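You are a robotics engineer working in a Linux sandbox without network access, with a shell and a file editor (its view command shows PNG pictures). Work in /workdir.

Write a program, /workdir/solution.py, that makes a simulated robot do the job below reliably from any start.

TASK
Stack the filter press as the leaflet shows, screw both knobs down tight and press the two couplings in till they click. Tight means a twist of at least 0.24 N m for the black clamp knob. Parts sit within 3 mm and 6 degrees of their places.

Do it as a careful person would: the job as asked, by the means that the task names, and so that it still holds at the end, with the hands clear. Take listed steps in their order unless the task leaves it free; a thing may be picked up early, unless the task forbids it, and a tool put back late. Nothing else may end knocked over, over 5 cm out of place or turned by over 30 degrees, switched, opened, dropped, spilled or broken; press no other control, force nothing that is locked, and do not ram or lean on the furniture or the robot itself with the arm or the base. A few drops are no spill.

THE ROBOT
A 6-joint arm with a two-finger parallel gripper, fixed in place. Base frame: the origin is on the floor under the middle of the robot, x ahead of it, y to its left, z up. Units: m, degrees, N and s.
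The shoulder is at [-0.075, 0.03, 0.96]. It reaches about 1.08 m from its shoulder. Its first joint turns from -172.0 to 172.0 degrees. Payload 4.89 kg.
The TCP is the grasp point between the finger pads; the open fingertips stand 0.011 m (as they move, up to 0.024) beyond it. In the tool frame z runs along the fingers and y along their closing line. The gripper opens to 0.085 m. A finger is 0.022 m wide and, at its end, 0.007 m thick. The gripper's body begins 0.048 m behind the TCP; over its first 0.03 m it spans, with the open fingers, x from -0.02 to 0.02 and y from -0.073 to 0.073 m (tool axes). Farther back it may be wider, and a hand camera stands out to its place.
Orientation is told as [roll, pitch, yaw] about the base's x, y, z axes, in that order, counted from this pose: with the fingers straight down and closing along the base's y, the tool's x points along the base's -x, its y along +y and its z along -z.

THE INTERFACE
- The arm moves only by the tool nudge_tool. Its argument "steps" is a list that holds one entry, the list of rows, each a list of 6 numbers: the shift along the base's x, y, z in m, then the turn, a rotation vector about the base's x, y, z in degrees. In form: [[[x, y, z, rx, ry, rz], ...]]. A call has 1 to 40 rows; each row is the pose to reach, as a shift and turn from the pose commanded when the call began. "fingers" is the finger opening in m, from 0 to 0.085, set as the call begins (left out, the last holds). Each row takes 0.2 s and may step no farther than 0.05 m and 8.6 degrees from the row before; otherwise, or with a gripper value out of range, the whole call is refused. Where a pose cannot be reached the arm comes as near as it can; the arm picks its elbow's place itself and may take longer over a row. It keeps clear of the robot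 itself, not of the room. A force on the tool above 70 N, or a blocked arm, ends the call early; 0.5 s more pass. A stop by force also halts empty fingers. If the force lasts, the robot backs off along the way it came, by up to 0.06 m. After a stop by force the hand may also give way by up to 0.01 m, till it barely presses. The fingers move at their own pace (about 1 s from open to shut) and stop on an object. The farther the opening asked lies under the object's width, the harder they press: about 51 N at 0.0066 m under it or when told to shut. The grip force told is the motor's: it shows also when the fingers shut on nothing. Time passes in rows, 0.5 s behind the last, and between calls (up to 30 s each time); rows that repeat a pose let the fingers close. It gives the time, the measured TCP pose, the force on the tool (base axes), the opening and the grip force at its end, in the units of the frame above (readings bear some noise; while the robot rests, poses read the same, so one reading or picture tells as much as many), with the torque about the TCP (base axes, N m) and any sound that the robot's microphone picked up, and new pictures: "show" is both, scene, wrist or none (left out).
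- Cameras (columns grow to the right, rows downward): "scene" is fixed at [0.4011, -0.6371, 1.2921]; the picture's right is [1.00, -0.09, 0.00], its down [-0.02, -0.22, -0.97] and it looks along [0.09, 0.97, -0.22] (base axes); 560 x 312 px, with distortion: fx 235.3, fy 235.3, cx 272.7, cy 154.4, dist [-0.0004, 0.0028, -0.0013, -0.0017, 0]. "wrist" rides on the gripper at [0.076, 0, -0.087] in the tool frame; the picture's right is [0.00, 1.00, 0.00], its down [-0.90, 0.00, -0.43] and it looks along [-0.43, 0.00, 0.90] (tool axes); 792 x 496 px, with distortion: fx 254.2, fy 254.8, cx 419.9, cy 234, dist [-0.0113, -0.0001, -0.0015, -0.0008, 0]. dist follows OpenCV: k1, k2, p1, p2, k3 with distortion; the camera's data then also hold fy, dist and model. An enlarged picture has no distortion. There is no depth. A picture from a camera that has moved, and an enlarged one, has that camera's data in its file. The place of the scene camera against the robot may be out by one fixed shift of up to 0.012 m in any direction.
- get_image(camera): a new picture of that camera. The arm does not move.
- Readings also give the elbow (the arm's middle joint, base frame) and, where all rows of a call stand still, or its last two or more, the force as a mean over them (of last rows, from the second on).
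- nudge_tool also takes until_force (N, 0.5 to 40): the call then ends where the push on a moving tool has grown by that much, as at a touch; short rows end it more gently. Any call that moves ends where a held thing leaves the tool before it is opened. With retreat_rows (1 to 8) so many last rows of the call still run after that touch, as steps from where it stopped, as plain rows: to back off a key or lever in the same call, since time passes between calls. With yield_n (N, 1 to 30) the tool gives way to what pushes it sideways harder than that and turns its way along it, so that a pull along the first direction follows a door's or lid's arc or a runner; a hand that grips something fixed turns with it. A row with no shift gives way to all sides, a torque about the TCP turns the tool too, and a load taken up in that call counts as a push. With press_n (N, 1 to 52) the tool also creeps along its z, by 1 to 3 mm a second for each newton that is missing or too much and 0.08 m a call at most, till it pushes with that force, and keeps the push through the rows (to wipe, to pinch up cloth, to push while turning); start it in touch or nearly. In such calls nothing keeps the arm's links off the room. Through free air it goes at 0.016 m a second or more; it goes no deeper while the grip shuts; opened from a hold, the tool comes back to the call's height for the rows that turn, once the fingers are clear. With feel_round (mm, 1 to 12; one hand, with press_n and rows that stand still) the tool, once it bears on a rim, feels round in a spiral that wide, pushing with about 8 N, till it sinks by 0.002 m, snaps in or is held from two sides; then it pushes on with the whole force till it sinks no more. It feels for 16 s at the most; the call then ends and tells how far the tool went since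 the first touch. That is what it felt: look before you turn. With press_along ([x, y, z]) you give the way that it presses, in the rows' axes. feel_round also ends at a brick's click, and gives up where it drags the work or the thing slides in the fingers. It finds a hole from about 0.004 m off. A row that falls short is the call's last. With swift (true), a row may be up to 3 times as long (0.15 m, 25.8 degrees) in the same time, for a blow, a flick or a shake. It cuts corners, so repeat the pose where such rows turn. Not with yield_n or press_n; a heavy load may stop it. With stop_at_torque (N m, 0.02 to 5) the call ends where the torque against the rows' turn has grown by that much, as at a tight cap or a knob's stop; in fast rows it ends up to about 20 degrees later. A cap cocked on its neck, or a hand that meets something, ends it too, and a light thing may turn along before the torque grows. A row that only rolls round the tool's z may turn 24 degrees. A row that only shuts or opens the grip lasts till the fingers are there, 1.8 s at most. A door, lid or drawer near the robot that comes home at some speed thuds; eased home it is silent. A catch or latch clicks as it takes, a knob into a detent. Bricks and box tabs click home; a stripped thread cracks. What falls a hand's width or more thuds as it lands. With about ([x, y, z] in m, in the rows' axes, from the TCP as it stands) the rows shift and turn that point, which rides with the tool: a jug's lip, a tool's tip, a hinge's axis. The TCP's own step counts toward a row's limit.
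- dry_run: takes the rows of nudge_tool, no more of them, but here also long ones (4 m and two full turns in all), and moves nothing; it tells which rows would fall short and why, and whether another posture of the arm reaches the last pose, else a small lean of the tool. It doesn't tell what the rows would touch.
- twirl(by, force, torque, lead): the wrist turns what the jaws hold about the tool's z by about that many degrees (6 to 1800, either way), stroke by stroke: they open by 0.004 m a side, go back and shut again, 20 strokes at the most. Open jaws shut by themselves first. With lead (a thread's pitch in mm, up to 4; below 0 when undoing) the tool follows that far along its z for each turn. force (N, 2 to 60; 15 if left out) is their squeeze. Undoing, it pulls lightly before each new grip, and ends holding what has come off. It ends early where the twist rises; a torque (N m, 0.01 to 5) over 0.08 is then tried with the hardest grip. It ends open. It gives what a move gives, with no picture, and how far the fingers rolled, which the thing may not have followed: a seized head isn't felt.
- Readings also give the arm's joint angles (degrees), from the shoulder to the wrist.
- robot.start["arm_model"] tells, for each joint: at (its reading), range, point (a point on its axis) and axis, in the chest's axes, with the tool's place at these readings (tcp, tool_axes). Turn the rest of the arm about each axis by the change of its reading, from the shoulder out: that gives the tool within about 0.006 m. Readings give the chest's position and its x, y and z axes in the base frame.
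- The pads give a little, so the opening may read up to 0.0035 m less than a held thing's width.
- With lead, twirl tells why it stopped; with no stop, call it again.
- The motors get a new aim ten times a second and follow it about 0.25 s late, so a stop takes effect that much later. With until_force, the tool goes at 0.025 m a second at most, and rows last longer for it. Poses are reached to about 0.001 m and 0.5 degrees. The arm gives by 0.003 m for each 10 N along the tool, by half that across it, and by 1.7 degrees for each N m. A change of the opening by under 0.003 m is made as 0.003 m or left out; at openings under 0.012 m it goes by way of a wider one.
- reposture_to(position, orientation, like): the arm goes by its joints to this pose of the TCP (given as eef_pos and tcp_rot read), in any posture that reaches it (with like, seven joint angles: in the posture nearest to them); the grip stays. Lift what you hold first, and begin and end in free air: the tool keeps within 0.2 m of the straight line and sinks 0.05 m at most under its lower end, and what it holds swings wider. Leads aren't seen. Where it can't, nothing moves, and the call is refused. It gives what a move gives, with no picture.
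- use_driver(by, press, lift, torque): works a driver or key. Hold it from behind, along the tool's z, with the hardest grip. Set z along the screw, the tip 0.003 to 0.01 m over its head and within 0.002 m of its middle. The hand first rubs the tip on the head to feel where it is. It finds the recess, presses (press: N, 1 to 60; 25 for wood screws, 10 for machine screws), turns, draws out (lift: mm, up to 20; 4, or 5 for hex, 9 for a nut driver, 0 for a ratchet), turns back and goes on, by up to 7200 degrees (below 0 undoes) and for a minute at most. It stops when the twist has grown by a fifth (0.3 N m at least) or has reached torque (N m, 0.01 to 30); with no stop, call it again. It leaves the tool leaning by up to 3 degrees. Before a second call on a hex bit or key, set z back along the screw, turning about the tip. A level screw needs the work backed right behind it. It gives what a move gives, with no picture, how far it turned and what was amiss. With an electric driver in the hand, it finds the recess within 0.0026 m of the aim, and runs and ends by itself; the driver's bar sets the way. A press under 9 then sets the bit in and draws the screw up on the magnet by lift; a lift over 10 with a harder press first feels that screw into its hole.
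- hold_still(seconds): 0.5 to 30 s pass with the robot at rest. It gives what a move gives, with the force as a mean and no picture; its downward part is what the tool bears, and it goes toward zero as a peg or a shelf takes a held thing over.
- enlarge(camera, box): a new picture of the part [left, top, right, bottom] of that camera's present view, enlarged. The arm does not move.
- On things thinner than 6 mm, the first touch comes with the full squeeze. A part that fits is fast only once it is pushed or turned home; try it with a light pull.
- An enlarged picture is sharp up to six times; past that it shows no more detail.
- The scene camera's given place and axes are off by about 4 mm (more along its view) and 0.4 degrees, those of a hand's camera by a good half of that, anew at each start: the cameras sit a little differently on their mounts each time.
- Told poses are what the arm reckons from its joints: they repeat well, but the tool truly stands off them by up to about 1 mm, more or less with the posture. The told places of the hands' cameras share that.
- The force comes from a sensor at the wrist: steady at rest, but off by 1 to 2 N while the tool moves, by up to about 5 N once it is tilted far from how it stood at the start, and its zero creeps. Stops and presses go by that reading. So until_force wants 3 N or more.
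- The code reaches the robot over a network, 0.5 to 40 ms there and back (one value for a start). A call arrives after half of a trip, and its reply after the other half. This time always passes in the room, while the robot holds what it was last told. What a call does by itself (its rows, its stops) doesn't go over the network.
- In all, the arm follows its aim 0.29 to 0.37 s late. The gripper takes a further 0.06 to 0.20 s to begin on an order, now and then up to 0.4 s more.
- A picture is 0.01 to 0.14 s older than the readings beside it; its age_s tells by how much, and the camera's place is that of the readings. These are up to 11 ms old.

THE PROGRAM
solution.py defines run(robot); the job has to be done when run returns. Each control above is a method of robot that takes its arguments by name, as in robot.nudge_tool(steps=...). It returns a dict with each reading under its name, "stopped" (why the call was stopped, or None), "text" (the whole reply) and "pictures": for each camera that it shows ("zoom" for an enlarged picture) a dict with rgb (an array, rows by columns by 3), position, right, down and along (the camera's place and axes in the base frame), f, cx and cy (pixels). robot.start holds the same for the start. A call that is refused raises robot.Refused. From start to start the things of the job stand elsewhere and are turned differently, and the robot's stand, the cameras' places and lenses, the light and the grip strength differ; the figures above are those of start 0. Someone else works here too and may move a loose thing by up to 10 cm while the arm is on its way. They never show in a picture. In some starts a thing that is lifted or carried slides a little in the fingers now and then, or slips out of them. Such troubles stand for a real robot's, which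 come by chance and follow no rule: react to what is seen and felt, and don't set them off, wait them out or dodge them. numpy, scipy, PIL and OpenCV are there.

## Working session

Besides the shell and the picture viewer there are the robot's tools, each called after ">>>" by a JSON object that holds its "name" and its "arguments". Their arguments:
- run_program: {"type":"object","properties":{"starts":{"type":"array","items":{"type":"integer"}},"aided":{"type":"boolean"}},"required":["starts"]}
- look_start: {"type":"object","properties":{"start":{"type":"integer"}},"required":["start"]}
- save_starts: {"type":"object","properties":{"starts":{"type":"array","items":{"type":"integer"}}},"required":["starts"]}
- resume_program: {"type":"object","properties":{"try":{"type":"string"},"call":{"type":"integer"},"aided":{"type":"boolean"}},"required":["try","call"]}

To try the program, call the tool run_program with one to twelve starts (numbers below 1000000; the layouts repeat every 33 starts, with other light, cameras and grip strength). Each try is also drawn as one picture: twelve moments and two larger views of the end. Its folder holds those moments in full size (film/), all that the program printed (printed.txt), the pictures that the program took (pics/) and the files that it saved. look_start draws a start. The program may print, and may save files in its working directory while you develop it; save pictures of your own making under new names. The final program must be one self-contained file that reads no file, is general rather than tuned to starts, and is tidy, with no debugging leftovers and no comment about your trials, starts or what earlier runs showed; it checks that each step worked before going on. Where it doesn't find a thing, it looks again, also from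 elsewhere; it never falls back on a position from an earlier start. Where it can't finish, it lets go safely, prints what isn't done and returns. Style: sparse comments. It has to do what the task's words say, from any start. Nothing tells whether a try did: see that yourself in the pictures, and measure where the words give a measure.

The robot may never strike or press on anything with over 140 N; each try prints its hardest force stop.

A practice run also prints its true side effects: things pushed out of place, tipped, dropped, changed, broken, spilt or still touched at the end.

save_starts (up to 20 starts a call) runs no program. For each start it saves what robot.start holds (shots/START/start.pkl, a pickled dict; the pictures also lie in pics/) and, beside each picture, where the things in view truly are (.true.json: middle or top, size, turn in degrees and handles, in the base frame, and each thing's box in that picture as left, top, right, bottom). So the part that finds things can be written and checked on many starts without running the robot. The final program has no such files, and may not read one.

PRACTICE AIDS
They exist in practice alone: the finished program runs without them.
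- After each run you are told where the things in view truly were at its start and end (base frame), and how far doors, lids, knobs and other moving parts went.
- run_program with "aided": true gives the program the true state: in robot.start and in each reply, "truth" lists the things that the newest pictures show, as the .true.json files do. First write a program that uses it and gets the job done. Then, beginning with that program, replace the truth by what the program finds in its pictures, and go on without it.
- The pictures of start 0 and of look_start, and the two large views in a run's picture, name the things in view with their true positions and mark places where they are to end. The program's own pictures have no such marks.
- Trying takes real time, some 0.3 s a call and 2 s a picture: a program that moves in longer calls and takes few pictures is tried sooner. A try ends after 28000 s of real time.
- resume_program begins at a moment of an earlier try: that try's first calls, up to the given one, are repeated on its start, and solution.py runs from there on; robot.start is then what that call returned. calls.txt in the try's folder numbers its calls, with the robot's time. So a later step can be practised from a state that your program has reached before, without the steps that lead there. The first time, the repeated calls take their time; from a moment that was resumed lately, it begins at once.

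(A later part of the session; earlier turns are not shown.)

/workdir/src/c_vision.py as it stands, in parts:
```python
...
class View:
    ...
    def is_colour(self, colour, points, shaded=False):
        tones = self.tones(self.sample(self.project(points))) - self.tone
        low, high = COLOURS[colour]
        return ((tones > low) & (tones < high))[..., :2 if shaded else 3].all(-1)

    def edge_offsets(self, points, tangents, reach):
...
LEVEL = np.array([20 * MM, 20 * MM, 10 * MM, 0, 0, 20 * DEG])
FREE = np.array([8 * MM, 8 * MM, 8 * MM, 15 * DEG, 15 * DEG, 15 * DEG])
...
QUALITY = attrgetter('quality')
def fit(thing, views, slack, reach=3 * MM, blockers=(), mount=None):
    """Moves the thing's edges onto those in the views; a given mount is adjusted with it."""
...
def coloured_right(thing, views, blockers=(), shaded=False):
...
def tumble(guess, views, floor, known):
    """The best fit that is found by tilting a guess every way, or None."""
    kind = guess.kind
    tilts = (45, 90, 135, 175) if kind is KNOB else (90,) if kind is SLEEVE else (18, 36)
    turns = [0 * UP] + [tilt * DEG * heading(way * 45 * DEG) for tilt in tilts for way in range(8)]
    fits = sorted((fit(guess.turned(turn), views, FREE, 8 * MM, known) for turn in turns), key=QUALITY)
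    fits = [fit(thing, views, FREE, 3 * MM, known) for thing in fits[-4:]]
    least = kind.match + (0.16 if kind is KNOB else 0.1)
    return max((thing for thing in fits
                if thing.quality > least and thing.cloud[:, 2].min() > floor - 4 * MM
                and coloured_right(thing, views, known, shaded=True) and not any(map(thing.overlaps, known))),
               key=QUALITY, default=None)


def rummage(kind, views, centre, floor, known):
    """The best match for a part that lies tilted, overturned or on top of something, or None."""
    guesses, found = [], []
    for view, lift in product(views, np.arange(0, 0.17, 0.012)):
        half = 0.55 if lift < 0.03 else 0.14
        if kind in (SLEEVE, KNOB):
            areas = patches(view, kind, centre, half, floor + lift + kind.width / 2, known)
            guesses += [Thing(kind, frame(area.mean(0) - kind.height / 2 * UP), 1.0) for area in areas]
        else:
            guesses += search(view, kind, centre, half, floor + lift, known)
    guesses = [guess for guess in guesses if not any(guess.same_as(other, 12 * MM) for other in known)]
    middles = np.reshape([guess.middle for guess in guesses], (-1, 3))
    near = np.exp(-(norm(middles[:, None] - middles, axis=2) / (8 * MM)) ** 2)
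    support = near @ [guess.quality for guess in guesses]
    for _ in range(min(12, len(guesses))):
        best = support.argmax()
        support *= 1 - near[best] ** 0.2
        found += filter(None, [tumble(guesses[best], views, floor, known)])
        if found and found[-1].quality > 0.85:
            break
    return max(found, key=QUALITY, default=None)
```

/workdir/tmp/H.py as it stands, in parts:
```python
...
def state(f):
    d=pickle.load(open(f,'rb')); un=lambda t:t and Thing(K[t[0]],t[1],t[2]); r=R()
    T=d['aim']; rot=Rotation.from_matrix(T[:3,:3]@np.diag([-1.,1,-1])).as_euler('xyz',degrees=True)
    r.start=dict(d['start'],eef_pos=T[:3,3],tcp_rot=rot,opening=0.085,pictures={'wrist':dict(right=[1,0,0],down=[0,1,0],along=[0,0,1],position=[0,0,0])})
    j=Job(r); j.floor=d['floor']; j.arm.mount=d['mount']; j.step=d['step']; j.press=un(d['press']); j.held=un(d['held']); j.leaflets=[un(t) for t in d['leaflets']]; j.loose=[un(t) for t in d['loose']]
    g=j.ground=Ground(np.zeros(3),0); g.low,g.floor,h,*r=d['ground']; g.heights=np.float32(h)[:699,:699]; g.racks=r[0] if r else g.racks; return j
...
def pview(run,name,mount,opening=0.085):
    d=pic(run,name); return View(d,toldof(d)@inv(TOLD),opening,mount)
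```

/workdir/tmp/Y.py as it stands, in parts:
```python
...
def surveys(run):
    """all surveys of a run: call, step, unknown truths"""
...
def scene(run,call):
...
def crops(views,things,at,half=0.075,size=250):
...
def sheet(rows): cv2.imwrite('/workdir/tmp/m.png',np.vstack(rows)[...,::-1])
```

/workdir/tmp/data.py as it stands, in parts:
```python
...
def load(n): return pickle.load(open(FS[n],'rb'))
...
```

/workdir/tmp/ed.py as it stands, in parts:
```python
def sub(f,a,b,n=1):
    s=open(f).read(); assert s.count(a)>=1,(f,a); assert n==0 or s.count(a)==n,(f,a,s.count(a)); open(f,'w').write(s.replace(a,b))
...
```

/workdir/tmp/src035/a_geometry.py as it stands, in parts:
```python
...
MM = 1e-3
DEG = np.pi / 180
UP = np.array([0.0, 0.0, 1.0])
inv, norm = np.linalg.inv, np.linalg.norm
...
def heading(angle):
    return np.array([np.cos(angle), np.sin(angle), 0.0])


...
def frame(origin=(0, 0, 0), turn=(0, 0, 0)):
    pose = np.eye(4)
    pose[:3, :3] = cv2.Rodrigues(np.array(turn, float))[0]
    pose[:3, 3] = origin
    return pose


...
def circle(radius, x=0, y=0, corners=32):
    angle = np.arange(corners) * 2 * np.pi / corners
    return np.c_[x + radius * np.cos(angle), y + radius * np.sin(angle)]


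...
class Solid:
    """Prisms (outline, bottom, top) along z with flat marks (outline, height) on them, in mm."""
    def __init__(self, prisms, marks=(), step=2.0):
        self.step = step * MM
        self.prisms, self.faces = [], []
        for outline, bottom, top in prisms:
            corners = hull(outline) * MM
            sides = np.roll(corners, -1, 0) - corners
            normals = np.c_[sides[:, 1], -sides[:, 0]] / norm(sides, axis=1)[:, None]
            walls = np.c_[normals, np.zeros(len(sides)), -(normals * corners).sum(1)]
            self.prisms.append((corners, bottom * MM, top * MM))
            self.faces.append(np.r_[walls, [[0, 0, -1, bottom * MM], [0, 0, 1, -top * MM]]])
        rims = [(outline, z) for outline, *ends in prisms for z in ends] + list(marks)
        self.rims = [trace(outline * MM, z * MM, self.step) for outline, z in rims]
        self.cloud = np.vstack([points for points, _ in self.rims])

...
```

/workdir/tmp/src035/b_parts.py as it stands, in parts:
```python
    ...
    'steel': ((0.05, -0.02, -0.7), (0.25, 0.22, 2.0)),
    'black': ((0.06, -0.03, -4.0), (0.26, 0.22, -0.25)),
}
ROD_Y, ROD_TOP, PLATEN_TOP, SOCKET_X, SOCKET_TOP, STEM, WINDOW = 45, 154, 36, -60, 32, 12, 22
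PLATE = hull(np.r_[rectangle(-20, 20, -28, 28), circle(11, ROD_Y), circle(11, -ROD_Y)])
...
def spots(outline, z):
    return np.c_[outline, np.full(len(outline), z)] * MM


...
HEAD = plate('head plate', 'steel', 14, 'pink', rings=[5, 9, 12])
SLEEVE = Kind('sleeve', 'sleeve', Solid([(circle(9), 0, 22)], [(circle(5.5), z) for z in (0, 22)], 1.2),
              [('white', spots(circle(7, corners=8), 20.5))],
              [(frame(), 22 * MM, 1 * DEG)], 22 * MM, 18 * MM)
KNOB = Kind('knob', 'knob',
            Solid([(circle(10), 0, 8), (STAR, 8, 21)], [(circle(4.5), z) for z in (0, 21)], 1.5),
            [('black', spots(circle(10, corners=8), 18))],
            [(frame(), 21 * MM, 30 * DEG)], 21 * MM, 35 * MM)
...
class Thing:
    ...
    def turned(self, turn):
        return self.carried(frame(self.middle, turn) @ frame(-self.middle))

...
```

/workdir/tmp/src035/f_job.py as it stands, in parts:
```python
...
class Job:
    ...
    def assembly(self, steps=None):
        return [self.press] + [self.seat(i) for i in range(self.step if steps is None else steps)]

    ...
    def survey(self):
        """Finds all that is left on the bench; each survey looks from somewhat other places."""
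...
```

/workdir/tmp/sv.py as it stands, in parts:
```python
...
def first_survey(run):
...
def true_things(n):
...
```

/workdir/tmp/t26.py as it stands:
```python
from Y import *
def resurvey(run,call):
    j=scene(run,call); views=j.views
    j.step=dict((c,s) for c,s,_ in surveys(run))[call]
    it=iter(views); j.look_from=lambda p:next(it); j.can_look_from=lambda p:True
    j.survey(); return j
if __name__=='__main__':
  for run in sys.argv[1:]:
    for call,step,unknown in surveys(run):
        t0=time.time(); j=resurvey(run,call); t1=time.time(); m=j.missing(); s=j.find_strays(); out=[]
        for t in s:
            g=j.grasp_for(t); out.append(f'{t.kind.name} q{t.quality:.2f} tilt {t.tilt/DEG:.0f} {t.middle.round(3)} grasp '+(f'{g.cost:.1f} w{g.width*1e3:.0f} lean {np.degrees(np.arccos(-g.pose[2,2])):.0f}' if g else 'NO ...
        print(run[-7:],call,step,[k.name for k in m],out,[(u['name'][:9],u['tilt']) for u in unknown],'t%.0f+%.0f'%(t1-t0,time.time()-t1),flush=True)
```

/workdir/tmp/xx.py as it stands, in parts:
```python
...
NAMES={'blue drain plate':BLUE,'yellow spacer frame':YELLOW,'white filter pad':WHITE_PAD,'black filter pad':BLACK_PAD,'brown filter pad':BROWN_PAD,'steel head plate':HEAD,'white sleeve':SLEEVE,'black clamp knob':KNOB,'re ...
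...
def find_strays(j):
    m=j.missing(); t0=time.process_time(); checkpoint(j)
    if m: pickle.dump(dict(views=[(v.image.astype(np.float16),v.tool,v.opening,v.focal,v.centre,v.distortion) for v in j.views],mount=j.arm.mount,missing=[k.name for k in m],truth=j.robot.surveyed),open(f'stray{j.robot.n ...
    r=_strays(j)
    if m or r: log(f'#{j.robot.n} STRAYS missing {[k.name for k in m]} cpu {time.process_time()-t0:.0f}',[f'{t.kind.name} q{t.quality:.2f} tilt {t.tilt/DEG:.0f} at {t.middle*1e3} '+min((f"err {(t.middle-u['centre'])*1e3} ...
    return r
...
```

```bash
cd /workdir; cp -r src tmp/src035b; cd tmp; export OMP_NUM_THREADS=1; cat sv.py; cat > t31.py <<'E'
from Y import *
for d in sorted(glob.glob('/workdir/runs/03[45]_*')):
    run=d.split('/')[-1]; seen=set()
    for call,step,us in surveys(run):
        for u in us:
            if u['name'] in('black clamp knob','white sleeve') and u['centre'][2]<0.86:
                print(run,call,step,u['name'],u['centre'],u['tilt'])
E
python3 t31.py
```

```text
import sys,os,re; sys.path.insert(0,'/workdir/tmp')
from H import *
def first_survey(run):
    log=open(f'/workdir/runs/{run}/log.txt').read()
    m=re.search(r'calibrate floor ([\d.]+)',log)
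    j=state(sorted(glob.glob(f'/workdir/runs/{run}/state*.pkl'))[0])
    names=sorted((f[:-4] for f in os.listdir(f'/workdir/runs/{run}/pics') if f.endswith('wrist.png')),key=lambda s:int(s.split('_')[0]))
    allp=set(os.listdir(f'/workdir/runs/{run}/pics'))
    zoomed=lambda n: f'{int(n.split("_")[0])+1:03d}_zoom.png' in allp
    for i in range(3,len(names)):
        if not any(zoomed(n) for n in names[i:i+6]) and zoomed(names[i+6]) : break
    return j,[pview(run,n,j.arm.mount) for n in names[i:i+6]],names[:i]
def true_things(n):
    out=[]
    for u in truth(load(n%33)):
        k=NAMES.get(u['name'])
        if k is None: continue
        pose=frame(u['centre'],u['yaw']*DEG*UP)
        if k.form=='coupling': continue
        out.append(Thing(k,pose@frame(-k.height/2*UP)))
    return out
034_start27 444 10 white sleeve [0.662, 0.275, 0.748] 90
034_start27 492 11 white sleeve [0.662, 0.275, 0.748] 90
034_start27 507 11 white sleeve [0.662, 0.275, 0.748] 90
034_start27 528 11 white sleeve [0.662, 0.275, 0.748] 90
034_start27 548 11 white sleeve [0.662, 0.275, 0.748] 90
034_start27 568 11 white sleeve [0.662, 0.275, 0.748] 90
034_start27 588 11 white sleeve [0.662, 0.275, 0.748] 90
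034_start32 509 10 white sleeve [0.701, 0.311, 0.748] 90
034_start32 556 11 white sleeve [0.701, 0.311, 0.748] 90
034_start32 577 11 white sleeve [0.701, 0.311, 0.748] 90
034_start32 598 11 white sleeve [0.701, 0.311, 0.748] 90
034_start32 613 11 white sleeve [0.701, 0.311, 0.748] 90
034_start32 633 11 white sleeve [0.701, 0.311, 0.748] 90
034_start32 654 11 white sleeve [0.701, 0.311, 0.748] 90
035_start12 596 13 black clamp knob [0.847, 0.283, 0.75] 180
035_start12 617 13 black clamp knob [0.847, 0.283, 0.75] 180
035_start12 638 13 black clamp knob [0.847, 0.283, 0.75] 180
035_start12 659 13 black clamp knob [0.847, 0.283, 0.75] 180
035_start12 680 13 black clamp knob [0.847, 0.283, 0.75] 180
035_start12 701 13 black clamp knob [0.847, 0.283, 0.75] 180
035_start16 717 10 white sleeve [0.762, 0.347, 0.748] 90
035_start16 738 10 white sleeve [0.762, 0.347, 0.748] 90
035_start17 443 11 white sleeve [0.315, -0.634, 0.748] 90
035_start17 464 11 white sleeve [0.315, -0.634, 0.748] 90
035_start17 485 11 white sleeve [0.315, -0.634, 0.748] 90
035_start17 506 11 white sleeve [0.315, -0.634, 0.748] 90
035_start17 527 11 white sleeve [0.315, -0.634, 0.748] 90
035_start17 606 12 black clamp knob [0.496, -0.581, 0.758] 152
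035_start17 656 13 black clamp knob [0.496, -0.581, 0.758] 152
035_start17 677 13 black clamp knob [0.496, -0.581, 0.758] 152
035_start17 698 13 black clamp knob [0.496, -0.581, 0.758] 152
035_start17 719 13 black clamp knob [0.496, -0.581, 0.758] 152
035_start17 740 13 black clamp knob [0.496, -0.581, 0.758] 152
035_start17 761 13 black clamp knob [0.496, -0.581, 0.758] 152
035_start18 367 10 white sleeve [0.83, -0.505, 0.748] 90
035_start18 387 10 white sleeve [0.83, -0.505, 0.748] 90
035_start18 434 11 white sleeve [0.83, -0.505, 0.748] 90
035_start18 455 11 white sleeve [0.83, -0.505, 0.748] 90
035_start18 656 13 black clamp knob [0.72, -0.433, 0.754] 42
035_start19 684 13 black clamp knob [0.655, -0.413, 0.75] 180
035_start19 705 13 black clamp knob [0.655, -0.413, 0.75] 180
035_start19 726 13 black clamp knob [0.655, -0.413, 0.75] 180
035_start19 747 13 black clamp knob [0.655, -0.413, 0.75] 180
035_start19 768 13 black clamp knob [0.655, -0.413, 0.75] 180
035_start19 789 13 black clamp knob [0.655, -0.413, 0.75] 180
035_start2 539 13 black clamp knob [0.763, 0.262, 0.75] 180
035_start2 560 13 black clamp knob [0.763, 0.262, 0.75] 180
035_start2 581 13 black clamp knob [0.763, 0.262, 0.75] 180
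035_start2 602 13 black clamp knob [0.763, 0.262, 0.75] 180
035_start2 623 13 black clamp knob [0.763, 0.262, 0.75] 180
035_start2 644 13 black clamp knob [0.763, 0.262, 0.75] 180
035_start22 437 10 white sleeve [0.643, 0.333, 0.748] 90
035_start22 484 11 white sleeve [0.643, 0.333, 0.748] 90
035_start22 554 11 white sleeve [0.577, 0.331, 0.748] 90
035_start22 575 11 white sleeve [0.577, 0.331, 0.748] 90
035_start22 596 11 white sleeve [0.577, 0.331, 0.748] 90
035_start22 625 11 white sleeve [0.577, 0.331, 0.748] 90
035_start22 654 11 white sleeve [0.577, 0.331, 0.748] 90
035_start23 574 12 black clamp knob [0.685, 0.41, 0.758] 90
035_start23 624 13 black clamp knob [0.685, 0.41, 0.758] 90
035_start23 645 13 black clamp knob [0.685, 0.41, 0.758] 90
035_start23 666 13 black clamp knob [0.685, 0.41, 0.758] 90
035_start23 687 13 black clamp knob [0.685, 0.41, 0.758] 90
035_start23 708 13 black clamp knob [0.685, 0.41, 0.758] 90
035_start23 729 13 black clamp knob [0.685, 0.41, 0.758] 90
035_start24 525 13 black clamp knob [0.799, 0.099, 0.755] 164
035_start24 546 13 black clamp knob [0.799, 0.099, 0.755] 164
035_start24 567 13 black clamp knob [0.799, 0.099, 0.755] 164
035_start24 588 13 black clamp knob [0.799, 0.099, 0.755] 164
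035_start24 609 13 black clamp knob [0.799, 0.099, 0.755] 164
035_start24 630 13 black clamp knob [0.799, 0.099, 0.755] 164
035_start25 576 13 black clamp knob [0.778, 0.45, 0.754] 42
035_start25 597 13 black clamp knob [0.778, 0.45, 0.754] 42
035_start25 618 13 black clamp knob [0.778, 0.45, 0.754] 42
035_start25 639 13 black clamp knob [0.778, 0.45, 0.754] 42
035_start25 660 13 black clamp knob [0.778, 0.45, 0.754] 42
035_start25 681 13 black clamp knob [0.778, 0.45, 0.754] 42
035_start8 521 13 black clamp knob [0.819, 0.271, 0.758] 90
035_start8 542 13 black clamp knob [0.819, 0.271, 0.758] 90
035_start8 563 13 black clamp knob [0.819, 0.271, 0.758] 90
035_start8 584 13 black clamp knob [0.819, 0.271, 0.758] 90
035_start8 605 13 black clamp knob [0.819, 0.271, 0.758] 90
035_start8 626 13 black clamp knob [0.819, 0.271, 0.758] 90
```

```bash
cd /workdir/tmp; export OMP_NUM_THREADS=1; cat > mkcases.py <<'E'
from Y import *
from t26 import resurvey
out=[]
for d in sorted(glob.glob('/workdir/runs/03[45]_*')):
    run=d.split('/')[-1]; seen={}
    for call,step,us in surveys(run):
        us=[u for u in us if u['name'] in('black clamp knob','white sleeve') and u['centre'][2]<0.86]
        if not us: continue
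        key=tuple(us[0]['centre']); seen[key]=seen.get(key,0)+1
        if seen[key]>3: continue
        try: j=scene(run,call)
        except AssertionError as e: print(run,'skip',e); break
        st=sorted(glob.glob(f'/workdir/runs/{run}/state*.pkl')); before=[f for f in st if int(f[-8:-4])<call]
        out.append(dict(run=run,call=call,step=step,u=us[0],names=j.names,state=before[-1]))
pickle.dump(out,open('cases.pkl','wb')); print(len(out))
E
cat > C.py <<'E'
from Y import *
CASES=pickle.load(open('/workdir/tmp/cases.pkl','rb'))
def case(c):
    j=state(c['state']); j.placed=j.held=None; j.step=c['step']
    views=[pview(c['run'],n,j.arm.mount) for n in c['names']]
    it=iter(views); j.look_from=lambda p:next(it); j.can_look_from=lambda p:True
    j.survey(); return j
def truefit(j,u):
    k=NAMES[u['name']]; c=np.array(u['centre']); known=j.assembly()+j.leaflets+[t for t in j.loose if norm(t.middle-c)>0.015]
    g=Thing(k,frame(c-k.height/2*UP))
    return max((fit(fit(g.turned(y*DEG*UP).turned(u['tilt']*DEG*heading(w*45*DEG)),j.views,FREE,4*MM,known),j.views,FREE,2*MM,known) for w in range(8) for y in (0,15)),key=QUALITY),known
E
cat > t32.py <<'E'
from C import *
sel=[c for c in CASES if sys.argv[1] in c['u']['name']]
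if len(sys.argv)>2: sel=sel[int(sys.argv[2])::2]
for c in sel:
    j=case(c); u=c['u']; t,known=truefit(j,u); at=np.array(u['centre']); calls=[]
    _t=tumble
    def spy(g,*a):
        r=_t(g,*a); calls.append((norm(g.middle-at),r)); return r
    tumble.__globals__['tumble']=spy
    t0=time.time(); s=j.find_strays(); dt=time.time()-t0; _t.__globals__['tumble']=_t
    near=[(i,round(d*1e3)) for i,(d,r) in enumerate(calls) if d<0.025]
    false=max([r.quality for d,r in calls if r and norm(r.middle-at)>0.006],default=0)
    got=[x for x in j.loose if x.kind is t.kind and norm(x.middle-at)<0.004]
    print(c['run'][1:],c['call'],u['tilt'],'true q%.2f tilt %.0f col %d'%(t.quality,t.tilt/DEG,coloured_right(t,j.views,known,True)),'near',near,'false %.2f'%false,'GOT q%.2f tilt %.0f'%(got[0].quality,got[0].tilt/DEG) if got else 'MISS','t%.0f'%dt,flush=True)
E
python3 mkcases.py; (timeout 550 python3 t32.py sleeve > o1.txt 2>&1 & timeout 550 python3 t32.py knob > o2.txt 2>&1; wait); cat o1.txt o2.txt
```

```text
44
34_start27 444 90 true q0.66 tilt 92 col 1 near [(0, 4), (10, 14)] false 0.00 GOT q0.69 tilt 90 t11
34_start27 492 90 true q0.68 tilt 96 col 1 near [(0, 5)] false 0.00 GOT q0.70 tilt 90 t11
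34_start27 507 90 true q0.69 tilt 90 col 1 near [(0, 3)] false 0.67 GOT q0.69 tilt 90 t11
34_start32 509 90 true q0.71 tilt 94 col 1 near [(0, 5)] false 0.00 GOT q0.71 tilt 90 t13
34_start32 556 90 true q0.75 tilt 87 col 1 near [(2, 13)] false 0.00 MISS t11
34_start32 577 90 true q0.78 tilt 86 col 1 near [(0, 3)] false 0.00 GOT q0.77 tilt 90 t12
35_start16 717 90 true q0.74 tilt 89 col 1 near [(0, 14)] false 0.00 MISS t11
35_start16 738 90 true q0.62 tilt 86 col 1 near [(1, 5)] false 0.00 MISS t11
35_start17 443 90 true q0.71 tilt 96 col 1 near [(0, 1)] false 0.00 GOT q0.69 tilt 90 t12
35_start17 464 90 true q0.68 tilt 91 col 1 near [(0, 14), (9, 3)] false 0.00 GOT q0.69 tilt 90 t11
35_start17 485 90 true q0.67 tilt 87 col 1 near [(1, 3)] false 0.00 GOT q0.69 tilt 90 t12
35_start18 367 90 true q0.70 tilt 95 col 1 near [(2, 6)] false 0.00 MISS t11
35_start18 387 90 true q0.69 tilt 93 col 1 near [(2, 15)] false 0.00 MISS t11
35_start18 434 90 true q0.59 tilt 97 col 1 near [(1, 5)] false 0.00 MISS t12
35_start22 437 90 true q0.68 tilt 86 col 1 near [(0, 13)] false 0.00 GOT q0.67 tilt 90 t12
35_start22 484 90 true q0.72 tilt 92 col 1 near [(0, 13), (9, 5)] false 0.58 GOT q0.72 tilt 90 t44
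35_start22 554 90 true q0.66 tilt 98 col 1 near [(0, 2)] false 0.62 GOT q0.65 tilt 90 t35
35_start22 575 90 true q0.67 tilt 82 col 1 near [(2, 13)] false 0.00 MISS t10
35_start22 596 90 true q0.71 tilt 90 col 1 near [(0, 4)] false 0.00 GOT q0.68 tilt 90 t37
35_start12 596 180 true q0.79 tilt 179 col 0 near [(10, 17)] false 0.00 MISS t35
35_start12 617 180 true q0.78 tilt 178 col 0 near [(1, 15)] false 0.00 MISS t32
35_start12 638 180 true q0.79 tilt 179 col 0 near [] false 0.00 MISS t36
35_start17 606 152 true q0.77 tilt 154 col 0 near [(1, 12)] false 0.00 MISS t32
35_start17 656 152 true q0.76 tilt 154 col 0 near [(3, 14)] false 0.00 MISS t34
35_start17 677 152 true q0.71 tilt 154 col 0 near [(2, 14)] false 0.00 MISS t32
35_start18 656 42 true q0.87 tilt 42 col 1 near [(0, 5)] false 0.00 GOT q0.88 tilt 42 t5
35_start19 684 180 true q0.78 tilt 180 col 0 near [] false 0.00 MISS t35
35_start19 705 180 true q0.77 tilt 179 col 1 near [(1, 17)] false 0.00 MISS t36
35_start19 726 180 true q0.71 tilt 179 col 0 near [(0, 17)] false 0.00 MISS t34
35_start2 539 180 true q0.73 tilt 178 col 0 near [(8, 16)] false 0.00 MISS t32
35_start2 560 180 true q0.77 tilt 178 col 0 near [] false 0.00 MISS t34
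35_start2 581 180 true q0.72 tilt 177 col 0 near [(3, 18)] false 0.00 MISS t30
```

```bash
cd /workdir/tmp; export OMP_NUM_THREADS=1; grep -h "pick_up white sleeve" ../runs/035_*/log.txt | cut -d' ' -f5- | sort | uniq -c | sort -rn | head -8; cat > t33.py <<'E'
from C import *
sel=[c for c in CASES if 'sleeve' in c['u']['name']]; print(sel[0]['u']); rows=[]
for c in [sel[i] for i in (0,7,8,13)]:
    j=case(c); t,known=truefit(j,c['u']); at=np.array(c['u']['centre'])
    rows+= [crops(j.views,[],at,0.022,200),crops(j.views,[t],at,0.022,200)]
sheet(rows)
E
python3 t33.py
```

```text
{'name': 'white sleeve', 'centre': [0.662, 0.275, 0.748], 'size': [0.018, 0.018, 0.022], 'yaw': 47.0, 'tilt': 90}
```

View /workdir/tmp/m.png

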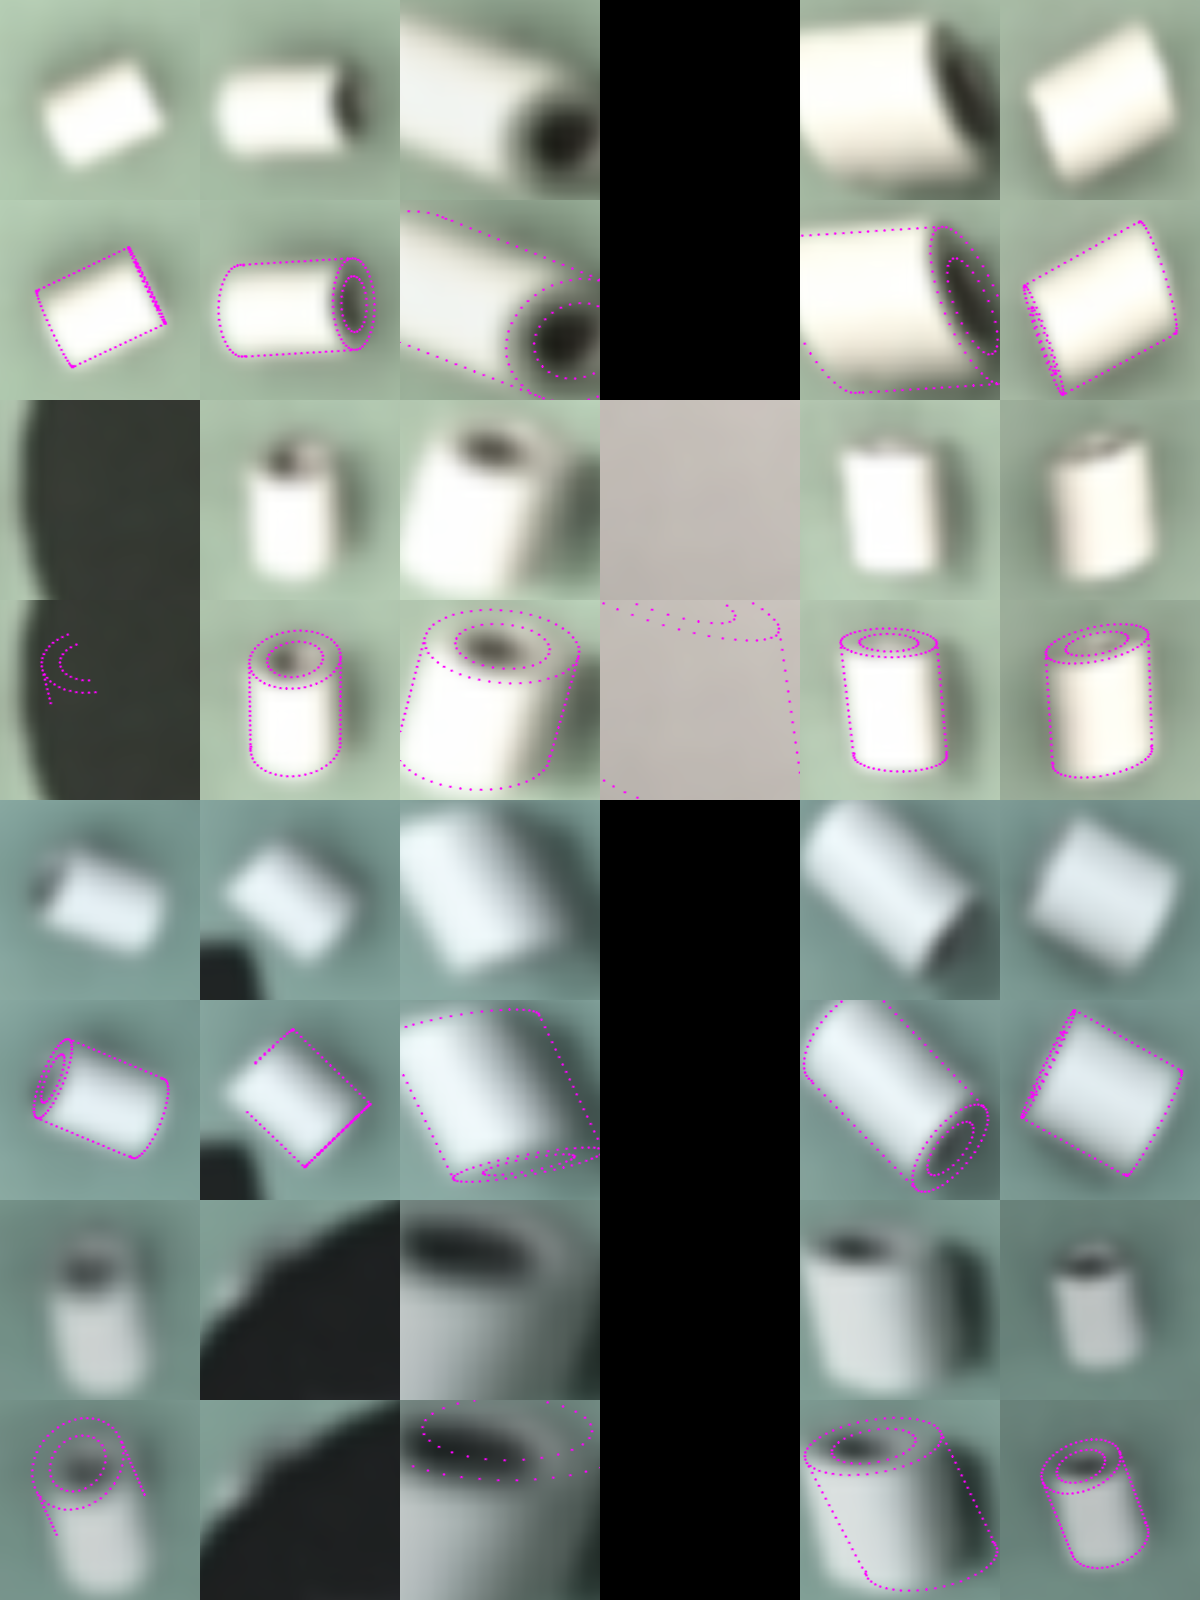

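```bash
cd /workdir/tmp; export OMP_NUM_THREADS=1; grep -h "pick_up sleeve" ../runs/035_*/log.txt | cut -d' ' -f5- | sort | uniq -c | sort -rn | head -8; cat > t33.py <<'E'
from C import *
sel=[c for c in CASES if 'sleeve' in c['u']['name']]; D=[]
for c in sel[::2]:
    j=case(c); t,known=truefit(j,c['u']); D.append((j,t,known,np.array(c['u']['centre'])))
U=[]
from sv import first_survey,true_things
for n in (2,8,12,16,17,18,19,21):
    j,views,_=first_survey(f'035_start{n}')
    U+=[(views,t,j.assembly()) for t in true_things(n) if t.kind is SLEEVE]
for r in (9,8.6,8.3,8.0,7.7):
  for h in (5.5,5,4.5):
    SLEEVE.solid=Solid([(circle(r), 0, 22)], [(circle(h), z) for z in (0, 22)], 1.2)
    q=[fit(t,j.views,FREE,2*MM,k) for j,t,k,c in D]; u=[fit(t,v,LEVEL,3*MM,k).quality for v,t,k in U]
    print(r,h,'lying %.3f min %.2f'%(np.mean([x.quality for x in q]),min(x.quality for x in q)),'dz %.1f'%np.mean([(x.middle-d[3])[2]*1e3 for x,d in zip(q,D)]),'upright %.3f'%np.median(u),np.sort(u)[:4].round(2))
E
python3 t33.py
```

```text
      2 sleeve direct=True opening=0.018 F=29.7 lean=0 askew=0
      2 sleeve direct=True opening=0.0176 F=22.2 lean=0 askew=0
      1 sleeve direct=True opening=0.0181 F=31.4 lean=0 askew=0
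      1 sleeve direct=True opening=0.0181 F=30.1 lean=0 askew=0
      1 sleeve direct=True opening=0.0181 F=29.2 lean=0 askew=0
      1 sleeve direct=True opening=0.0181 F=29.0 lean=0 askew=0
      1 sleeve direct=True opening=0.018 F=31.1 lean=0 askew=0
      1 sleeve direct=True opening=0.018 F=29.5 lean=0 askew=0
9 5.5 lying 0.681 min 0.63 dz 0.9 upright 0.748 [0.68 0.72 0.73 0.73]
9 5 lying 0.679 min 0.64 dz 0.9 upright 0.808 [0.65 0.72 0.76 0.78]
9 4.5 lying 0.675 min 0.64 dz 0.8 upright 0.876 [0.79 0.81 0.83 0.84]
8.6 5.5 lying 0.727 min 0.68 dz 1.4 upright 0.749 [0.56 0.66 0.69 0.71]
8.6 5 lying 0.719 min 0.67 dz 1.4 upright 0.808 [0.67 0.7  0.76 0.8 ]
8.6 4.5 lying 0.719 min 0.68 dz 1.4 upright 0.872 [0.73 0.75 0.82 0.84]
8.3 5.5 lying 0.733 min 0.69 dz 1.7 upright 0.686 [0.5  0.61 0.63 0.65]
8.3 5 lying 0.726 min 0.68 dz 1.7 upright 0.751 [0.61 0.65 0.7  0.71]
8.3 4.5 lying 0.722 min 0.68 dz 1.9 upright 0.824 [0.64 0.69 0.76 0.78]
8.0 5.5 lying 0.742 min 0.68 dz 2.3 upright 0.609 [0.51 0.53 0.54 0.55]
8.0 5 lying 0.738 min 0.68 dz 2.4 upright 0.650 [0.53 0.57 0.57 0.61]
8.0 4.5 lying 0.731 min 0.64 dz 2.3 upright 0.707 [0.56 0.63 0.64 0.67]
7.7 5.5 lying 0.748 min 0.71 dz 2.7 upright 0.561 [0.47 0.49 0.52 0.54]
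7.7 5 lying 0.747 min 0.69 dz 2.7 upright 0.592 [0.46 0.51 0.51 0.54]
7.7 4.5 lying 0.743 min 0.68 dz 2.6 upright 0.637 [0.53 0.53 0.56 0.57]
```

```bash
cd /workdir/tmp; export OMP_NUM_THREADS=1; python3 - <<'E'
from ed import *
a='/workdir/src/a_geometry.py'; b='/workdir/src/b_parts.py'; c='/workdir/src/c_vision.py'
sub(a,"""            walls = np.c_[normals, np.zeros(len(sides)), -(normals * corners).sum(1)]
""","""            distances = (normals * corners).sum(1)
            notches = (distances - outline * MM @ normals.T).min(1).max()
            walls = np.c_[normals, np.zeros(len(sides)), notches - distances]
""")
sub(b,"[(circle(5.5), z) for z in (0, 22)], 1.2)","[(circle(4.4), z) for z in (0, 22)], 1.2)")
sub(b,"Solid([(circle(9), 0, 22)]","Solid([(circle(8.8), 0, 22)]")
sub(b,"[('black', spots(circle(10, corners=8), 18))]","[('dark', spots(circle(12, corners=8), 17))]")
sub(b,"""    'black': ((0.06, -0.03, -4.0), (0.26, 0.22, -0.25)),
""","""    'black': ((0.06, -0.03, -4.0), (0.26, 0.22, -0.25)),
    'dark': ((-0.05, -0.9, -4.0), (0.42, 0.22, -0.7)),
""")
sub(c,"""        return ((tones > low) & (tones < high))[..., :2 if shaded else 3].all(-1)
""","""        within = (tones > low) & (tones < high)
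        if colour == 'dark':
            return within.all(-1) | self.is_colour('black', points, shaded)
        return within[..., :2 if shaded else 3].all(-1)
""")
sub(c,"np.arange(0, 0.17, 0.012)","np.arange(0, 0.17, 0.006 if kind in (SLEEVE, KNOB) else 0.012)")
sub(c,"coloured_right(thing, views, known, shaded=True) and not","coloured_right(thing, views, known, shaded=kind is not KNOB) and not")
E
(timeout 570 python3 t32.py sleeve > o1.txt 2>&1; timeout 250 python3 t32.py knob 1 > o3.txt 2>&1) & timeout 570 python3 t32.py knob 0 > o2.txt 2>&1; wait; cat o1.txt o2.txt o3.txt
```

```text
Still running in the background as job /tmp/bash_jobs.1000/a29824e31984 (pid 10132).
```

```bash
cd /workdir; cat tmp/tr.sh; grep -n -E "TROUBLE|INJECT|STRAYS|UNKNOWN|heard" runs/035_start19/log.txt | cut -c1-260 | head -50; cat runs/035_start19/printed.txt | tail -20
```

```text
#!/bin/bash
# tr.sh run_start before : show context of troubles
grep -v "changed by as much" /workdir/runs/$1/log.txt | grep -B${2:-4} -A${3:-0} "TROUBLE\|UNKNOWN\|passed its limit\|Traceback" | cut -c1-${4:-190} | sed 's/nudge_tool //; s/; the commanded pose.*\(\[\|p=\)/ &/'
4:#61 STRAYS missing [] cpu 39 ['black pad q0.72 tilt 10 at [ 954.68 -278.73  747.6 ] err [-0.32  0.27 -8.4 ] true tilt 0']
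7:TROUBLE a pose was out of reach
36:TROUBLE stopped in row 10: the held thing left the tool; the commanded pose is now the measured one
39:#162 STRAYS missing [] cpu 82 ['black pad q0.75 tilt 13 at [ 955.17 -279.28  748.47] err [ 0.17 -0.28 -7.53] true tilt 0']
42:TROUBLE a pose was out of reach
49:TROUBLE something is in the way of the yellow frame
58:TROUBLE stopped in row 11: the held thing left the tool; the commanded pose is now the measured one
77:TROUBLE stopped in row 21: the held thing left the tool; the commanded pose is now the measured one
197:#591 INJECT knob at press frame [-193.66  -81.84  130.69]
198:      #592 nudge_tool stop=None ['heard: thud'] p=[0.6765, -0.1899, 0.9451] F=[0.1, 0.2, 0.0] open=0.0468 
199:TROUBLE injected drop
202:   UNKNOWN {'name': 'green outlet coupling', 'centre': [0.68, -0.368, 0.748], 'size': [0.017, 0.017, 0.046], 'yaw': 80.0, 'tilt': 90}
203:#608 STRAYS missing ['green coupling'] cpu 29 []
233:#667 INJECT knob at press frame [-174.62 -168.44  186.17]
234:      #668 nudge_tool stop=None ['heard: thud'] p=[0.7658, -0.2489, 0.9495] F=[-0.4, 0.0, 0.8] open=0.0468 
235:TROUBLE injected drop
237:      #669 nudge_tool stop=None ['heard: thud, thud, thud'] p=[0.7659, -0.2488, 0.9495] F=[-0.3, 0.0, 0.9] open=0.0468 
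239:   UNKNOWN {'name': 'black clamp knob', 'centre': [0.655, -0.413, 0.75], 'size': [0.036, 0.036, 0.021], 'yaw': -93.0, 'tilt': 180}
240:   UNKNOWN {'name': 'green outlet coupling', 'centre': [0.291, -1.398, 0.009], 'size': [0.017, 0.017, 0.046], 'yaw': -173.0, 'tilt': 90}
243:#690 STRAYS missing ['knob', 'green coupling'] cpu 40 []
245:TROUBLE no knob is in sight and within reach
248:   UNKNOWN {'name': 'black clamp knob', 'centre': [0.655, -0.413, 0.75], 'size': [0.036, 0.036, 0.021], 'yaw': -93.0, 'tilt': 180}
249:   UNKNOWN {'name': 'green outlet coupling', 'centre': [0.291, -1.398, 0.009], 'size': [0.017, 0.017, 0.046], 'yaw': -173.0, 'tilt': 90}
252:#711 STRAYS missing ['knob', 'green coupling'] cpu 37 []
254:TROUBLE no knob is in sight and within reach
257:   UNKNOWN {'name': 'black clamp knob', 'centre': [0.655, -0.413, 0.75], 'size': [0.036, 0.036, 0.021], 'yaw': -93.0, 'tilt': 180}
258:   UNKNOWN {'name': 'green outlet coupling', 'centre': [0.291, -1.398, 0.009], 'size': [0.017, 0.017, 0.046], 'yaw': -173.0, 'tilt': 90}
261:#732 STRAYS missing ['knob', 'green coupling'] cpu 35 []
263:TROUBLE no knob is in sight and within reach
266:   UNKNOWN {'name': 'black clamp knob', 'centre': [0.655, -0.413, 0.75], 'size': [0.036, 0.036, 0.021], 'yaw': -93.0, 'tilt': 180}
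267:   UNKNOWN {'name': 'green outlet coupling', 'centre': [0.291, -1.398, 0.009], 'size': [0.017, 0.017, 0.046], 'yaw': -173.0, 'tilt': 90}
270:#753 STRAYS missing ['knob', 'green coupling'] cpu 36 []
272:TROUBLE no knob is in sight and within reach
275:   UNKNOWN {'name': 'black clamp knob', 'centre': [0.655, -0.413, 0.75], 'size': [0.036, 0.036, 0.021], 'yaw': -93.0, 'tilt': 180}
276:   UNKNOWN {'name': 'green outlet coupling', 'centre': [0.291, -1.398, 0.009], 'size': [0.017, 0.017, 0.046], 'yaw': -173.0, 'tilt': 90}
279:#774 STRAYS missing ['knob', 'green coupling'] cpu 38 []
281:TROUBLE no knob is in sight and within reach
284:   UNKNOWN {'name': 'black clamp knob', 'centre': [0.655, -0.413, 0.75], 'size': [0.036, 0.036, 0.021], 'yaw': -93.0, 'tilt': 180}
285:   UNKNOWN {'name': 'green outlet coupling', 'centre': [0.291, -1.398, 0.009], 'size': [0.017, 0.017, 0.046], 'yaw': -173.0, 'tilt': 90}
288:#795 STRAYS missing ['knob', 'green coupling'] cpu 34 []
290:TROUBLE no knob is in sight and within reach
Trouble: a pose was out of reach
Trouble: stopped in row 10: the held thing left the tool; the commanded pose is now the measured one
Trouble: a pose was out of reach
Trouble: something is in the way of the yellow frame
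Trouble: stopped in row 11: the held thing left the tool; the commanded pose is now the measured one
Trouble: stopped in row 21: the held thing left the tool; the commanded pose is now the measured one
Trouble: injected drop
Trouble: injected drop
Trouble: no knob is in sight and within reach
Trouble: no knob is in sight and within reach
Trouble: no knob is in sight and within reach
Trouble: no knob is in sight and within reach
Trouble: no knob is in sight and within reach
Trouble: no knob is in sight and within reach
Not fitted: knob, green coupling, red coupling
```

```bash
cd /workdir; sed -n 1,56p runs/035_start19/log.txt | grep -v "changed by as much" | cut -c1-230; cat tmp/o1.txt tmp/o2.txt tmp/o3.txt
```

```text
--- #0 take_stock 0 blue plate
#49 t64 s0 calibrate floor 0.7399 mount [ 74.81   0.56 -88.34]
#61 t84 s0 survey cpu 25 leaflets [1.0] loose 16/16 blu0.91 blu0.89 blu0.89 whi0.80 yel0.94 yel0.94 yel0.94 bla0.62 bro0.82 hea0.76 sle0.74 sle0.67 kno0.79 kno0.77 gre0.60 red0.64
#61 STRAYS missing [] cpu 39 ['black pad q0.72 tilt 10 at [ 954.68 -278.73  747.6 ] err [-0.32  0.27 -8.4 ] true tilt 0']
#65   measure black pad q0.86 d=[ 0.4  -0.63  8.05] r=[ 1.96 10.05  1.28] err [ 0.43 -0.43 -0.31]
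      #66 nudge_tool stop=None [] p=[0.9489, -0.2793, 0.8115] F=[-0.2, 0.5, 0.2] open=0.0644 
TROUBLE a pose was out of reach
--- #66 take_stock 0 blue plate
#82 t151 s0 survey cpu 22 leaflets [0.99] loose 16/16 blu0.96 blu0.90 blu0.88 whi0.77 yel0.91 yel0.90 yel0.90 bla0.64 bro0.82 hea0.78 sle0.78 sle0.64 kno0.80 kno0.76 gre0.55 red0.63
--- #82 fit_next 0 blue plate
#86   measure blue plate q0.97 d=[ 0.23  0.51 -0.17] r=[ 0.    0.   -0.03] err [ 0.27  0.35 -0.3 ]
#89 t192 s0 lower short 0.0 F=[-1.1  0.7  0.5] d=[ 0.03  0.05 -0.51] r=[-0.16 -0.32  0.04]
#93 t197 s0 measure_held blue plate q0.82 d=[-0.05  0.04  0.17] r=[-0.07 -0.29  0.02] err [-0.11 -0.32 -0.08]
#93 t197 s0 pick_up blue plate direct=True opening=0.056 F=34.6 lean=0 askew=0
#97 t204 s0 measure_held blue plate q0.78 d=[-0.01 -0.01 -0.11] r=[ 0.12  0.21 -0.01] err [ 0.52 -0.03 -0.07]
#100 t212 s0 lower short 0.0 F=[-0.5  0.3  0.3] d=[ 0.01 -0.34  0.46] r=[-0.08  0.05 -0.24]
#100 t212 s0 insert 
#106   measure press q0.70 d=[-0.41  0.18  0.  ] r=[ 0.    0.   -0.13] 
#108 t219 s0 sight q0.98 off [ 0.6  -0.12 -0.24] err [-0.43 -0.2  -0.38] seat err [-1.03 -0.08 -0.13]
--- #108 fit_next 1 white pad
#112   measure white pad q0.96 d=[ 0.21  0.3  -1.38] r=[0.   0.   0.34] err [-0.11  0.12 -0.08]
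#115 t229 s1 lower short 0.0 F=[0.3 0.1 1.4] d=[-0.09 -0.22  0.17] r=[-0.08 -0.21 -0.12]
#119 t233 s1 measure_held white pad q0.90 d=[-0.2   0.06 -0.43] r=[-0.16 -0.08  0.08] err [0.18 0.13 0.45]
#119 t233 s1 pick_up white pad direct=True opening=0.0556 F=16.2 lean=0 askew=0
#123 t240 s1 measure_held white pad q0.88 d=[-0.08 -0.09  0.06] r=[-0.29 -0.01 -0.06] err [ 0.24  0.38 -0.02]
#126 t247 s1 lower short 0.0 F=[-0.3  0.1  1.1] d=[0.22 0.13 0.32] r=[ 0.2  -0.25 -0.37]
#126 t247 s1 insert 
#132   measure press q0.80 d=[0.12 0.02 0.  ] r=[ 0.    0.   -0.02] 
#134 t254 s1 sight q0.98 off [ 0.02  0.21 -0.2 ] err [ 0.1   0.15 -0.34] seat err [ 0.09 -0.06 -0.13]
--- #134 fit_next 2 yellow frame
#138   measure yellow frame q0.97 d=[-0.1   0.31  0.11] r=[0.   0.   0.06] err [ 0.28 -0.53 -0.02]
#141 t267 s2 lower short 0.0 F=[-0.7  0.2  0.3] d=[0.32 0.23 0.21] r=[ 0.23 -0.22 -0.03]
#145 t271 s2 measure_held yellow frame q0.93 d=[-0.39  0.04  0.14] r=[-0.17 -0.17 -0.  ] err [-0.33  0.47 -0.66]
#145 t271 s2 pick_up yellow frame direct=True opening=0.056 F=31.9 lean=0 askew=0
      #146 nudge_tool stop=stopped in row 10: the held thing left the tool; the commanded pose is [] p=[0.8154, 0.1429, 0.812] F=[-0.7, -0.9, -0.3] open=0.0512 
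TROUBLE stopped in row 10: the held thing left the tool; the commanded pose is now the measured one
--- #146 take_stock 2 yellow frame
#162 t303 s2 survey cpu 21 leaflets [1.0] loose 14/14 yel0.96 yel0.90 yel0.89 blu0.91 blu0.87 bla0.61 bro0.86 hea0.83 sle0.75 sle0.63 kno0.76 kno0.75 gre0.54 red0.67
#162 STRAYS missing [] cpu 82 ['black pad q0.75 tilt 13 at [ 955.17 -279.28  748.47] err [ 0.17 -0.28 -7.53] true tilt 0']
#166   measure black pad q0.99 d=[-0.24  0.04  7.46] r=[ 1.15 12.28  0.52] err [ 0.35 -0.28 -0.02]
      #167 nudge_tool stop=None [] p=[0.9499, -0.2835, 0.8163] F=[-0.4, 0.5, 0.1] open=0.0644 
TROUBLE a pose was out of reach
--- #167 take_stock 2 yellow frame
#183 t370 s2 survey cpu 19 leaflets [0.98] loose 14/14 yel0.94 yel0.92 yel0.92 blu0.93 blu0.89 bla0.66 bro0.82 hea0.73 sle0.76 sle0.65 kno0.73 kno0.72 gre0.61 red0.66
--- #183 fit_next 2 yellow frame
#187   measure yellow frame q0.95 d=[-0.24  0.25  0.15] r=[ 0.    0.   -0.02] err [-0.16  0.19  0.02]
#190 t412 s2 lower short 4.0 F=[-0.8  0.2  1.1] d=[0.16 0.01 3.97] r=[-0.19 -0.12 -0.14]
TROUBLE something is in the way of the yellow frame
--- #190 take_stock 2 yellow frame
#205 t440 s2 survey cpu 21 leaflets [0.99] loose 14/14 yel0.93 yel0.91 yel0.90 blu0.93 blu0.89 bla0.66 bro0.82 hea0.75 sle0.72 sle0.61 kno0.78 kno0.76 gre0.54 red0.64
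--- #205 fit_next 2 yellow frame
#209   measure yellow frame q0.99 d=[ 0.01 -0.    0.1 ] r=[ 0.    0.   -0.07] err [-0.13 -0.45 -0.03]
#212 t482 s2 lower short 0.0 F=[ 0.4 -0.1  0.3] d=[-0.07 -0.75  0.52] r=[ 0.05  0.09 -0.24]
#216 t486 s2 measure_held yellow frame q0.97 d=[ 0.04 -0.66  0.14] r=[-0.27 -0.05  0.36] err [ 0.97  0.38 -0.67]
#216 t486 s2 pick_up yellow frame direct=True opening=0.056 F=35.9 lean=0 askew=0
34_start27 444 90 true q0.72 tilt 90 col 1 near [(0, 7)] false 0.68 GOT q0.70 tilt 90 t17
34_start27 492 90 true q0.69 tilt 83 col 1 near [(0, 7)] false 0.00 GOT q0.72 tilt 90 t16
34_start27 507 90 true q0.69 tilt 90 col 1 near [(0, 7)] false 0.67 GOT q0.69 tilt 90 t14
34_start32 509 90 true q0.73 tilt 94 col 1 near [(0, 7)] false 0.00 GOT q0.71 tilt 90 t17
34_start32 556 90 true q0.80 tilt 93 col 1 near [] false 0.00 MISS t0
34_start32 577 90 true q0.75 tilt 94 col 1 near [(0, 7)] false 0.00 GOT q0.76 tilt 90 t18
35_start16 717 90 true q0.73 tilt 93 col 1 near [(0, 7)] false 0.00 GOT q0.70 tilt 72 t21
35_start16 738 90 true q0.63 tilt 95 col 1 near [(1, 7)] false 0.00 MISS t22
35_start17 443 90 true q0.69 tilt 99 col 1 near [(0, 7)] false 0.00 GOT q0.68 tilt 90 t18
35_start17 464 90 true q0.69 tilt 89 col 1 near [(0, 7)] false 0.00 GOT q0.68 tilt 90 t15
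35_start17 485 90 true q0.69 tilt 93 col 1 near [(0, 7)] false 0.00 GOT q0.70 tilt 90 t20
35_start18 367 90 true q0.68 tilt 94 col 1 near [(4, 8)] false 0.00 GOT q0.67 tilt 90 t17
35_start18 387 90 true q0.56 tilt 87 col 1 near [(1, 8)] false 0.00 GOT q0.72 tilt 90 t22
35_start18 434 90 true q0.62 tilt 90 col 1 near [(2, 8)] false 0.00 GOT q0.67 tilt 90 t20
35_start22 437 90 true q0.68 tilt 94 col 1 near [(0, 7)] false 0.00 GOT q0.67 tilt 90 t18
35_start12 596 180 true q0.81 tilt 179 col 1 near [(8, 18)] false 0.00 GOT q0.82 tilt 180 t60
35_start12 638 180 true q0.82 tilt 179 col 1 near [(10, 16)] false 0.00 MISS t52
35_start17 656 152 true q0.76 tilt 154 col 1 near [(1, 13)] false 0.00 MISS t61
35_start18 656 42 true q0.87 tilt 42 col 1 near [(0, 11)] false 0.00 GOT q0.86 tilt 42 t10
35_start19 705 180 true q0.76 tilt 179 col 1 near [(1, 23)] false 0.00 MISS t71
35_start2 539 180 true q0.72 tilt 178 col 1 near [(10, 20)] false 0.00 MISS t58
35_start2 581 180 true q0.74 tilt 177 col 1 near [(1, 13)] false 0.00 GOT q0.73 tilt 180 t58
35_start23 624 90 true q0.81 tilt 91 col 1 near [(0, 7)] false 0.00 GOT q0.81 tilt 90 t60
35_start12 617 180 true q0.80 tilt 178 col 1 near [(1, 21)] false 0.75 GOT q0.80 tilt 180 t49
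35_start17 606 152 true q0.77 tilt 154 col 1 near [(2, 8)] false 0.75 GOT q0.76 tilt 154 t54
```

```bash
cd /workdir/tmp; export OMP_NUM_THREADS=1; kill -- -$(cat /tmp/bash_jobs.1000/a29824e31984/pid) 2>/dev/null; cat > mk2.py <<'E'
from C import *
import C
for i,c in list(enumerate(CASES))[int(sys.argv[1])::2]:
    j=case(c); pk=lambda t:(t.kind.name,t.pose,t.quality)
    pickle.dump(dict(press=pk(j.press),loose=[pk(t) for t in j.loose],leaflets=[pk(t) for t in j.leaflets],heights=j.ground.heights.astype(np.float16)),open(f'case{i}.pkl','wb'))
E
cat >> C.py <<'E'
def quick(i):
    c=CASES[i]; j=state(c['state']); j.placed=j.held=None; j.step=c['step']; d=pickle.load(open(f'/workdir/tmp/case{i}.pkl','rb')); un=lambda t:Thing(K[t[0]],t[1],t[2])
    j.views=[pview(c['run'],n,j.arm.mount) for n in c['names']]; j.press=un(d['press']); j.loose=[un(t) for t in d['loose']]; j.leaflets=[un(t) for t in d['leaflets']]; j.ground.heights=np.float32(d['heights'])
    return j
E
time (timeout 560 python3 mk2.py 0 & timeout 560 python3 mk2.py 1; wait); ls case*.pkl | wc -l
```

```text
45
real	6m33.684s
user	10m3.655s
sys	0m4.671s
```

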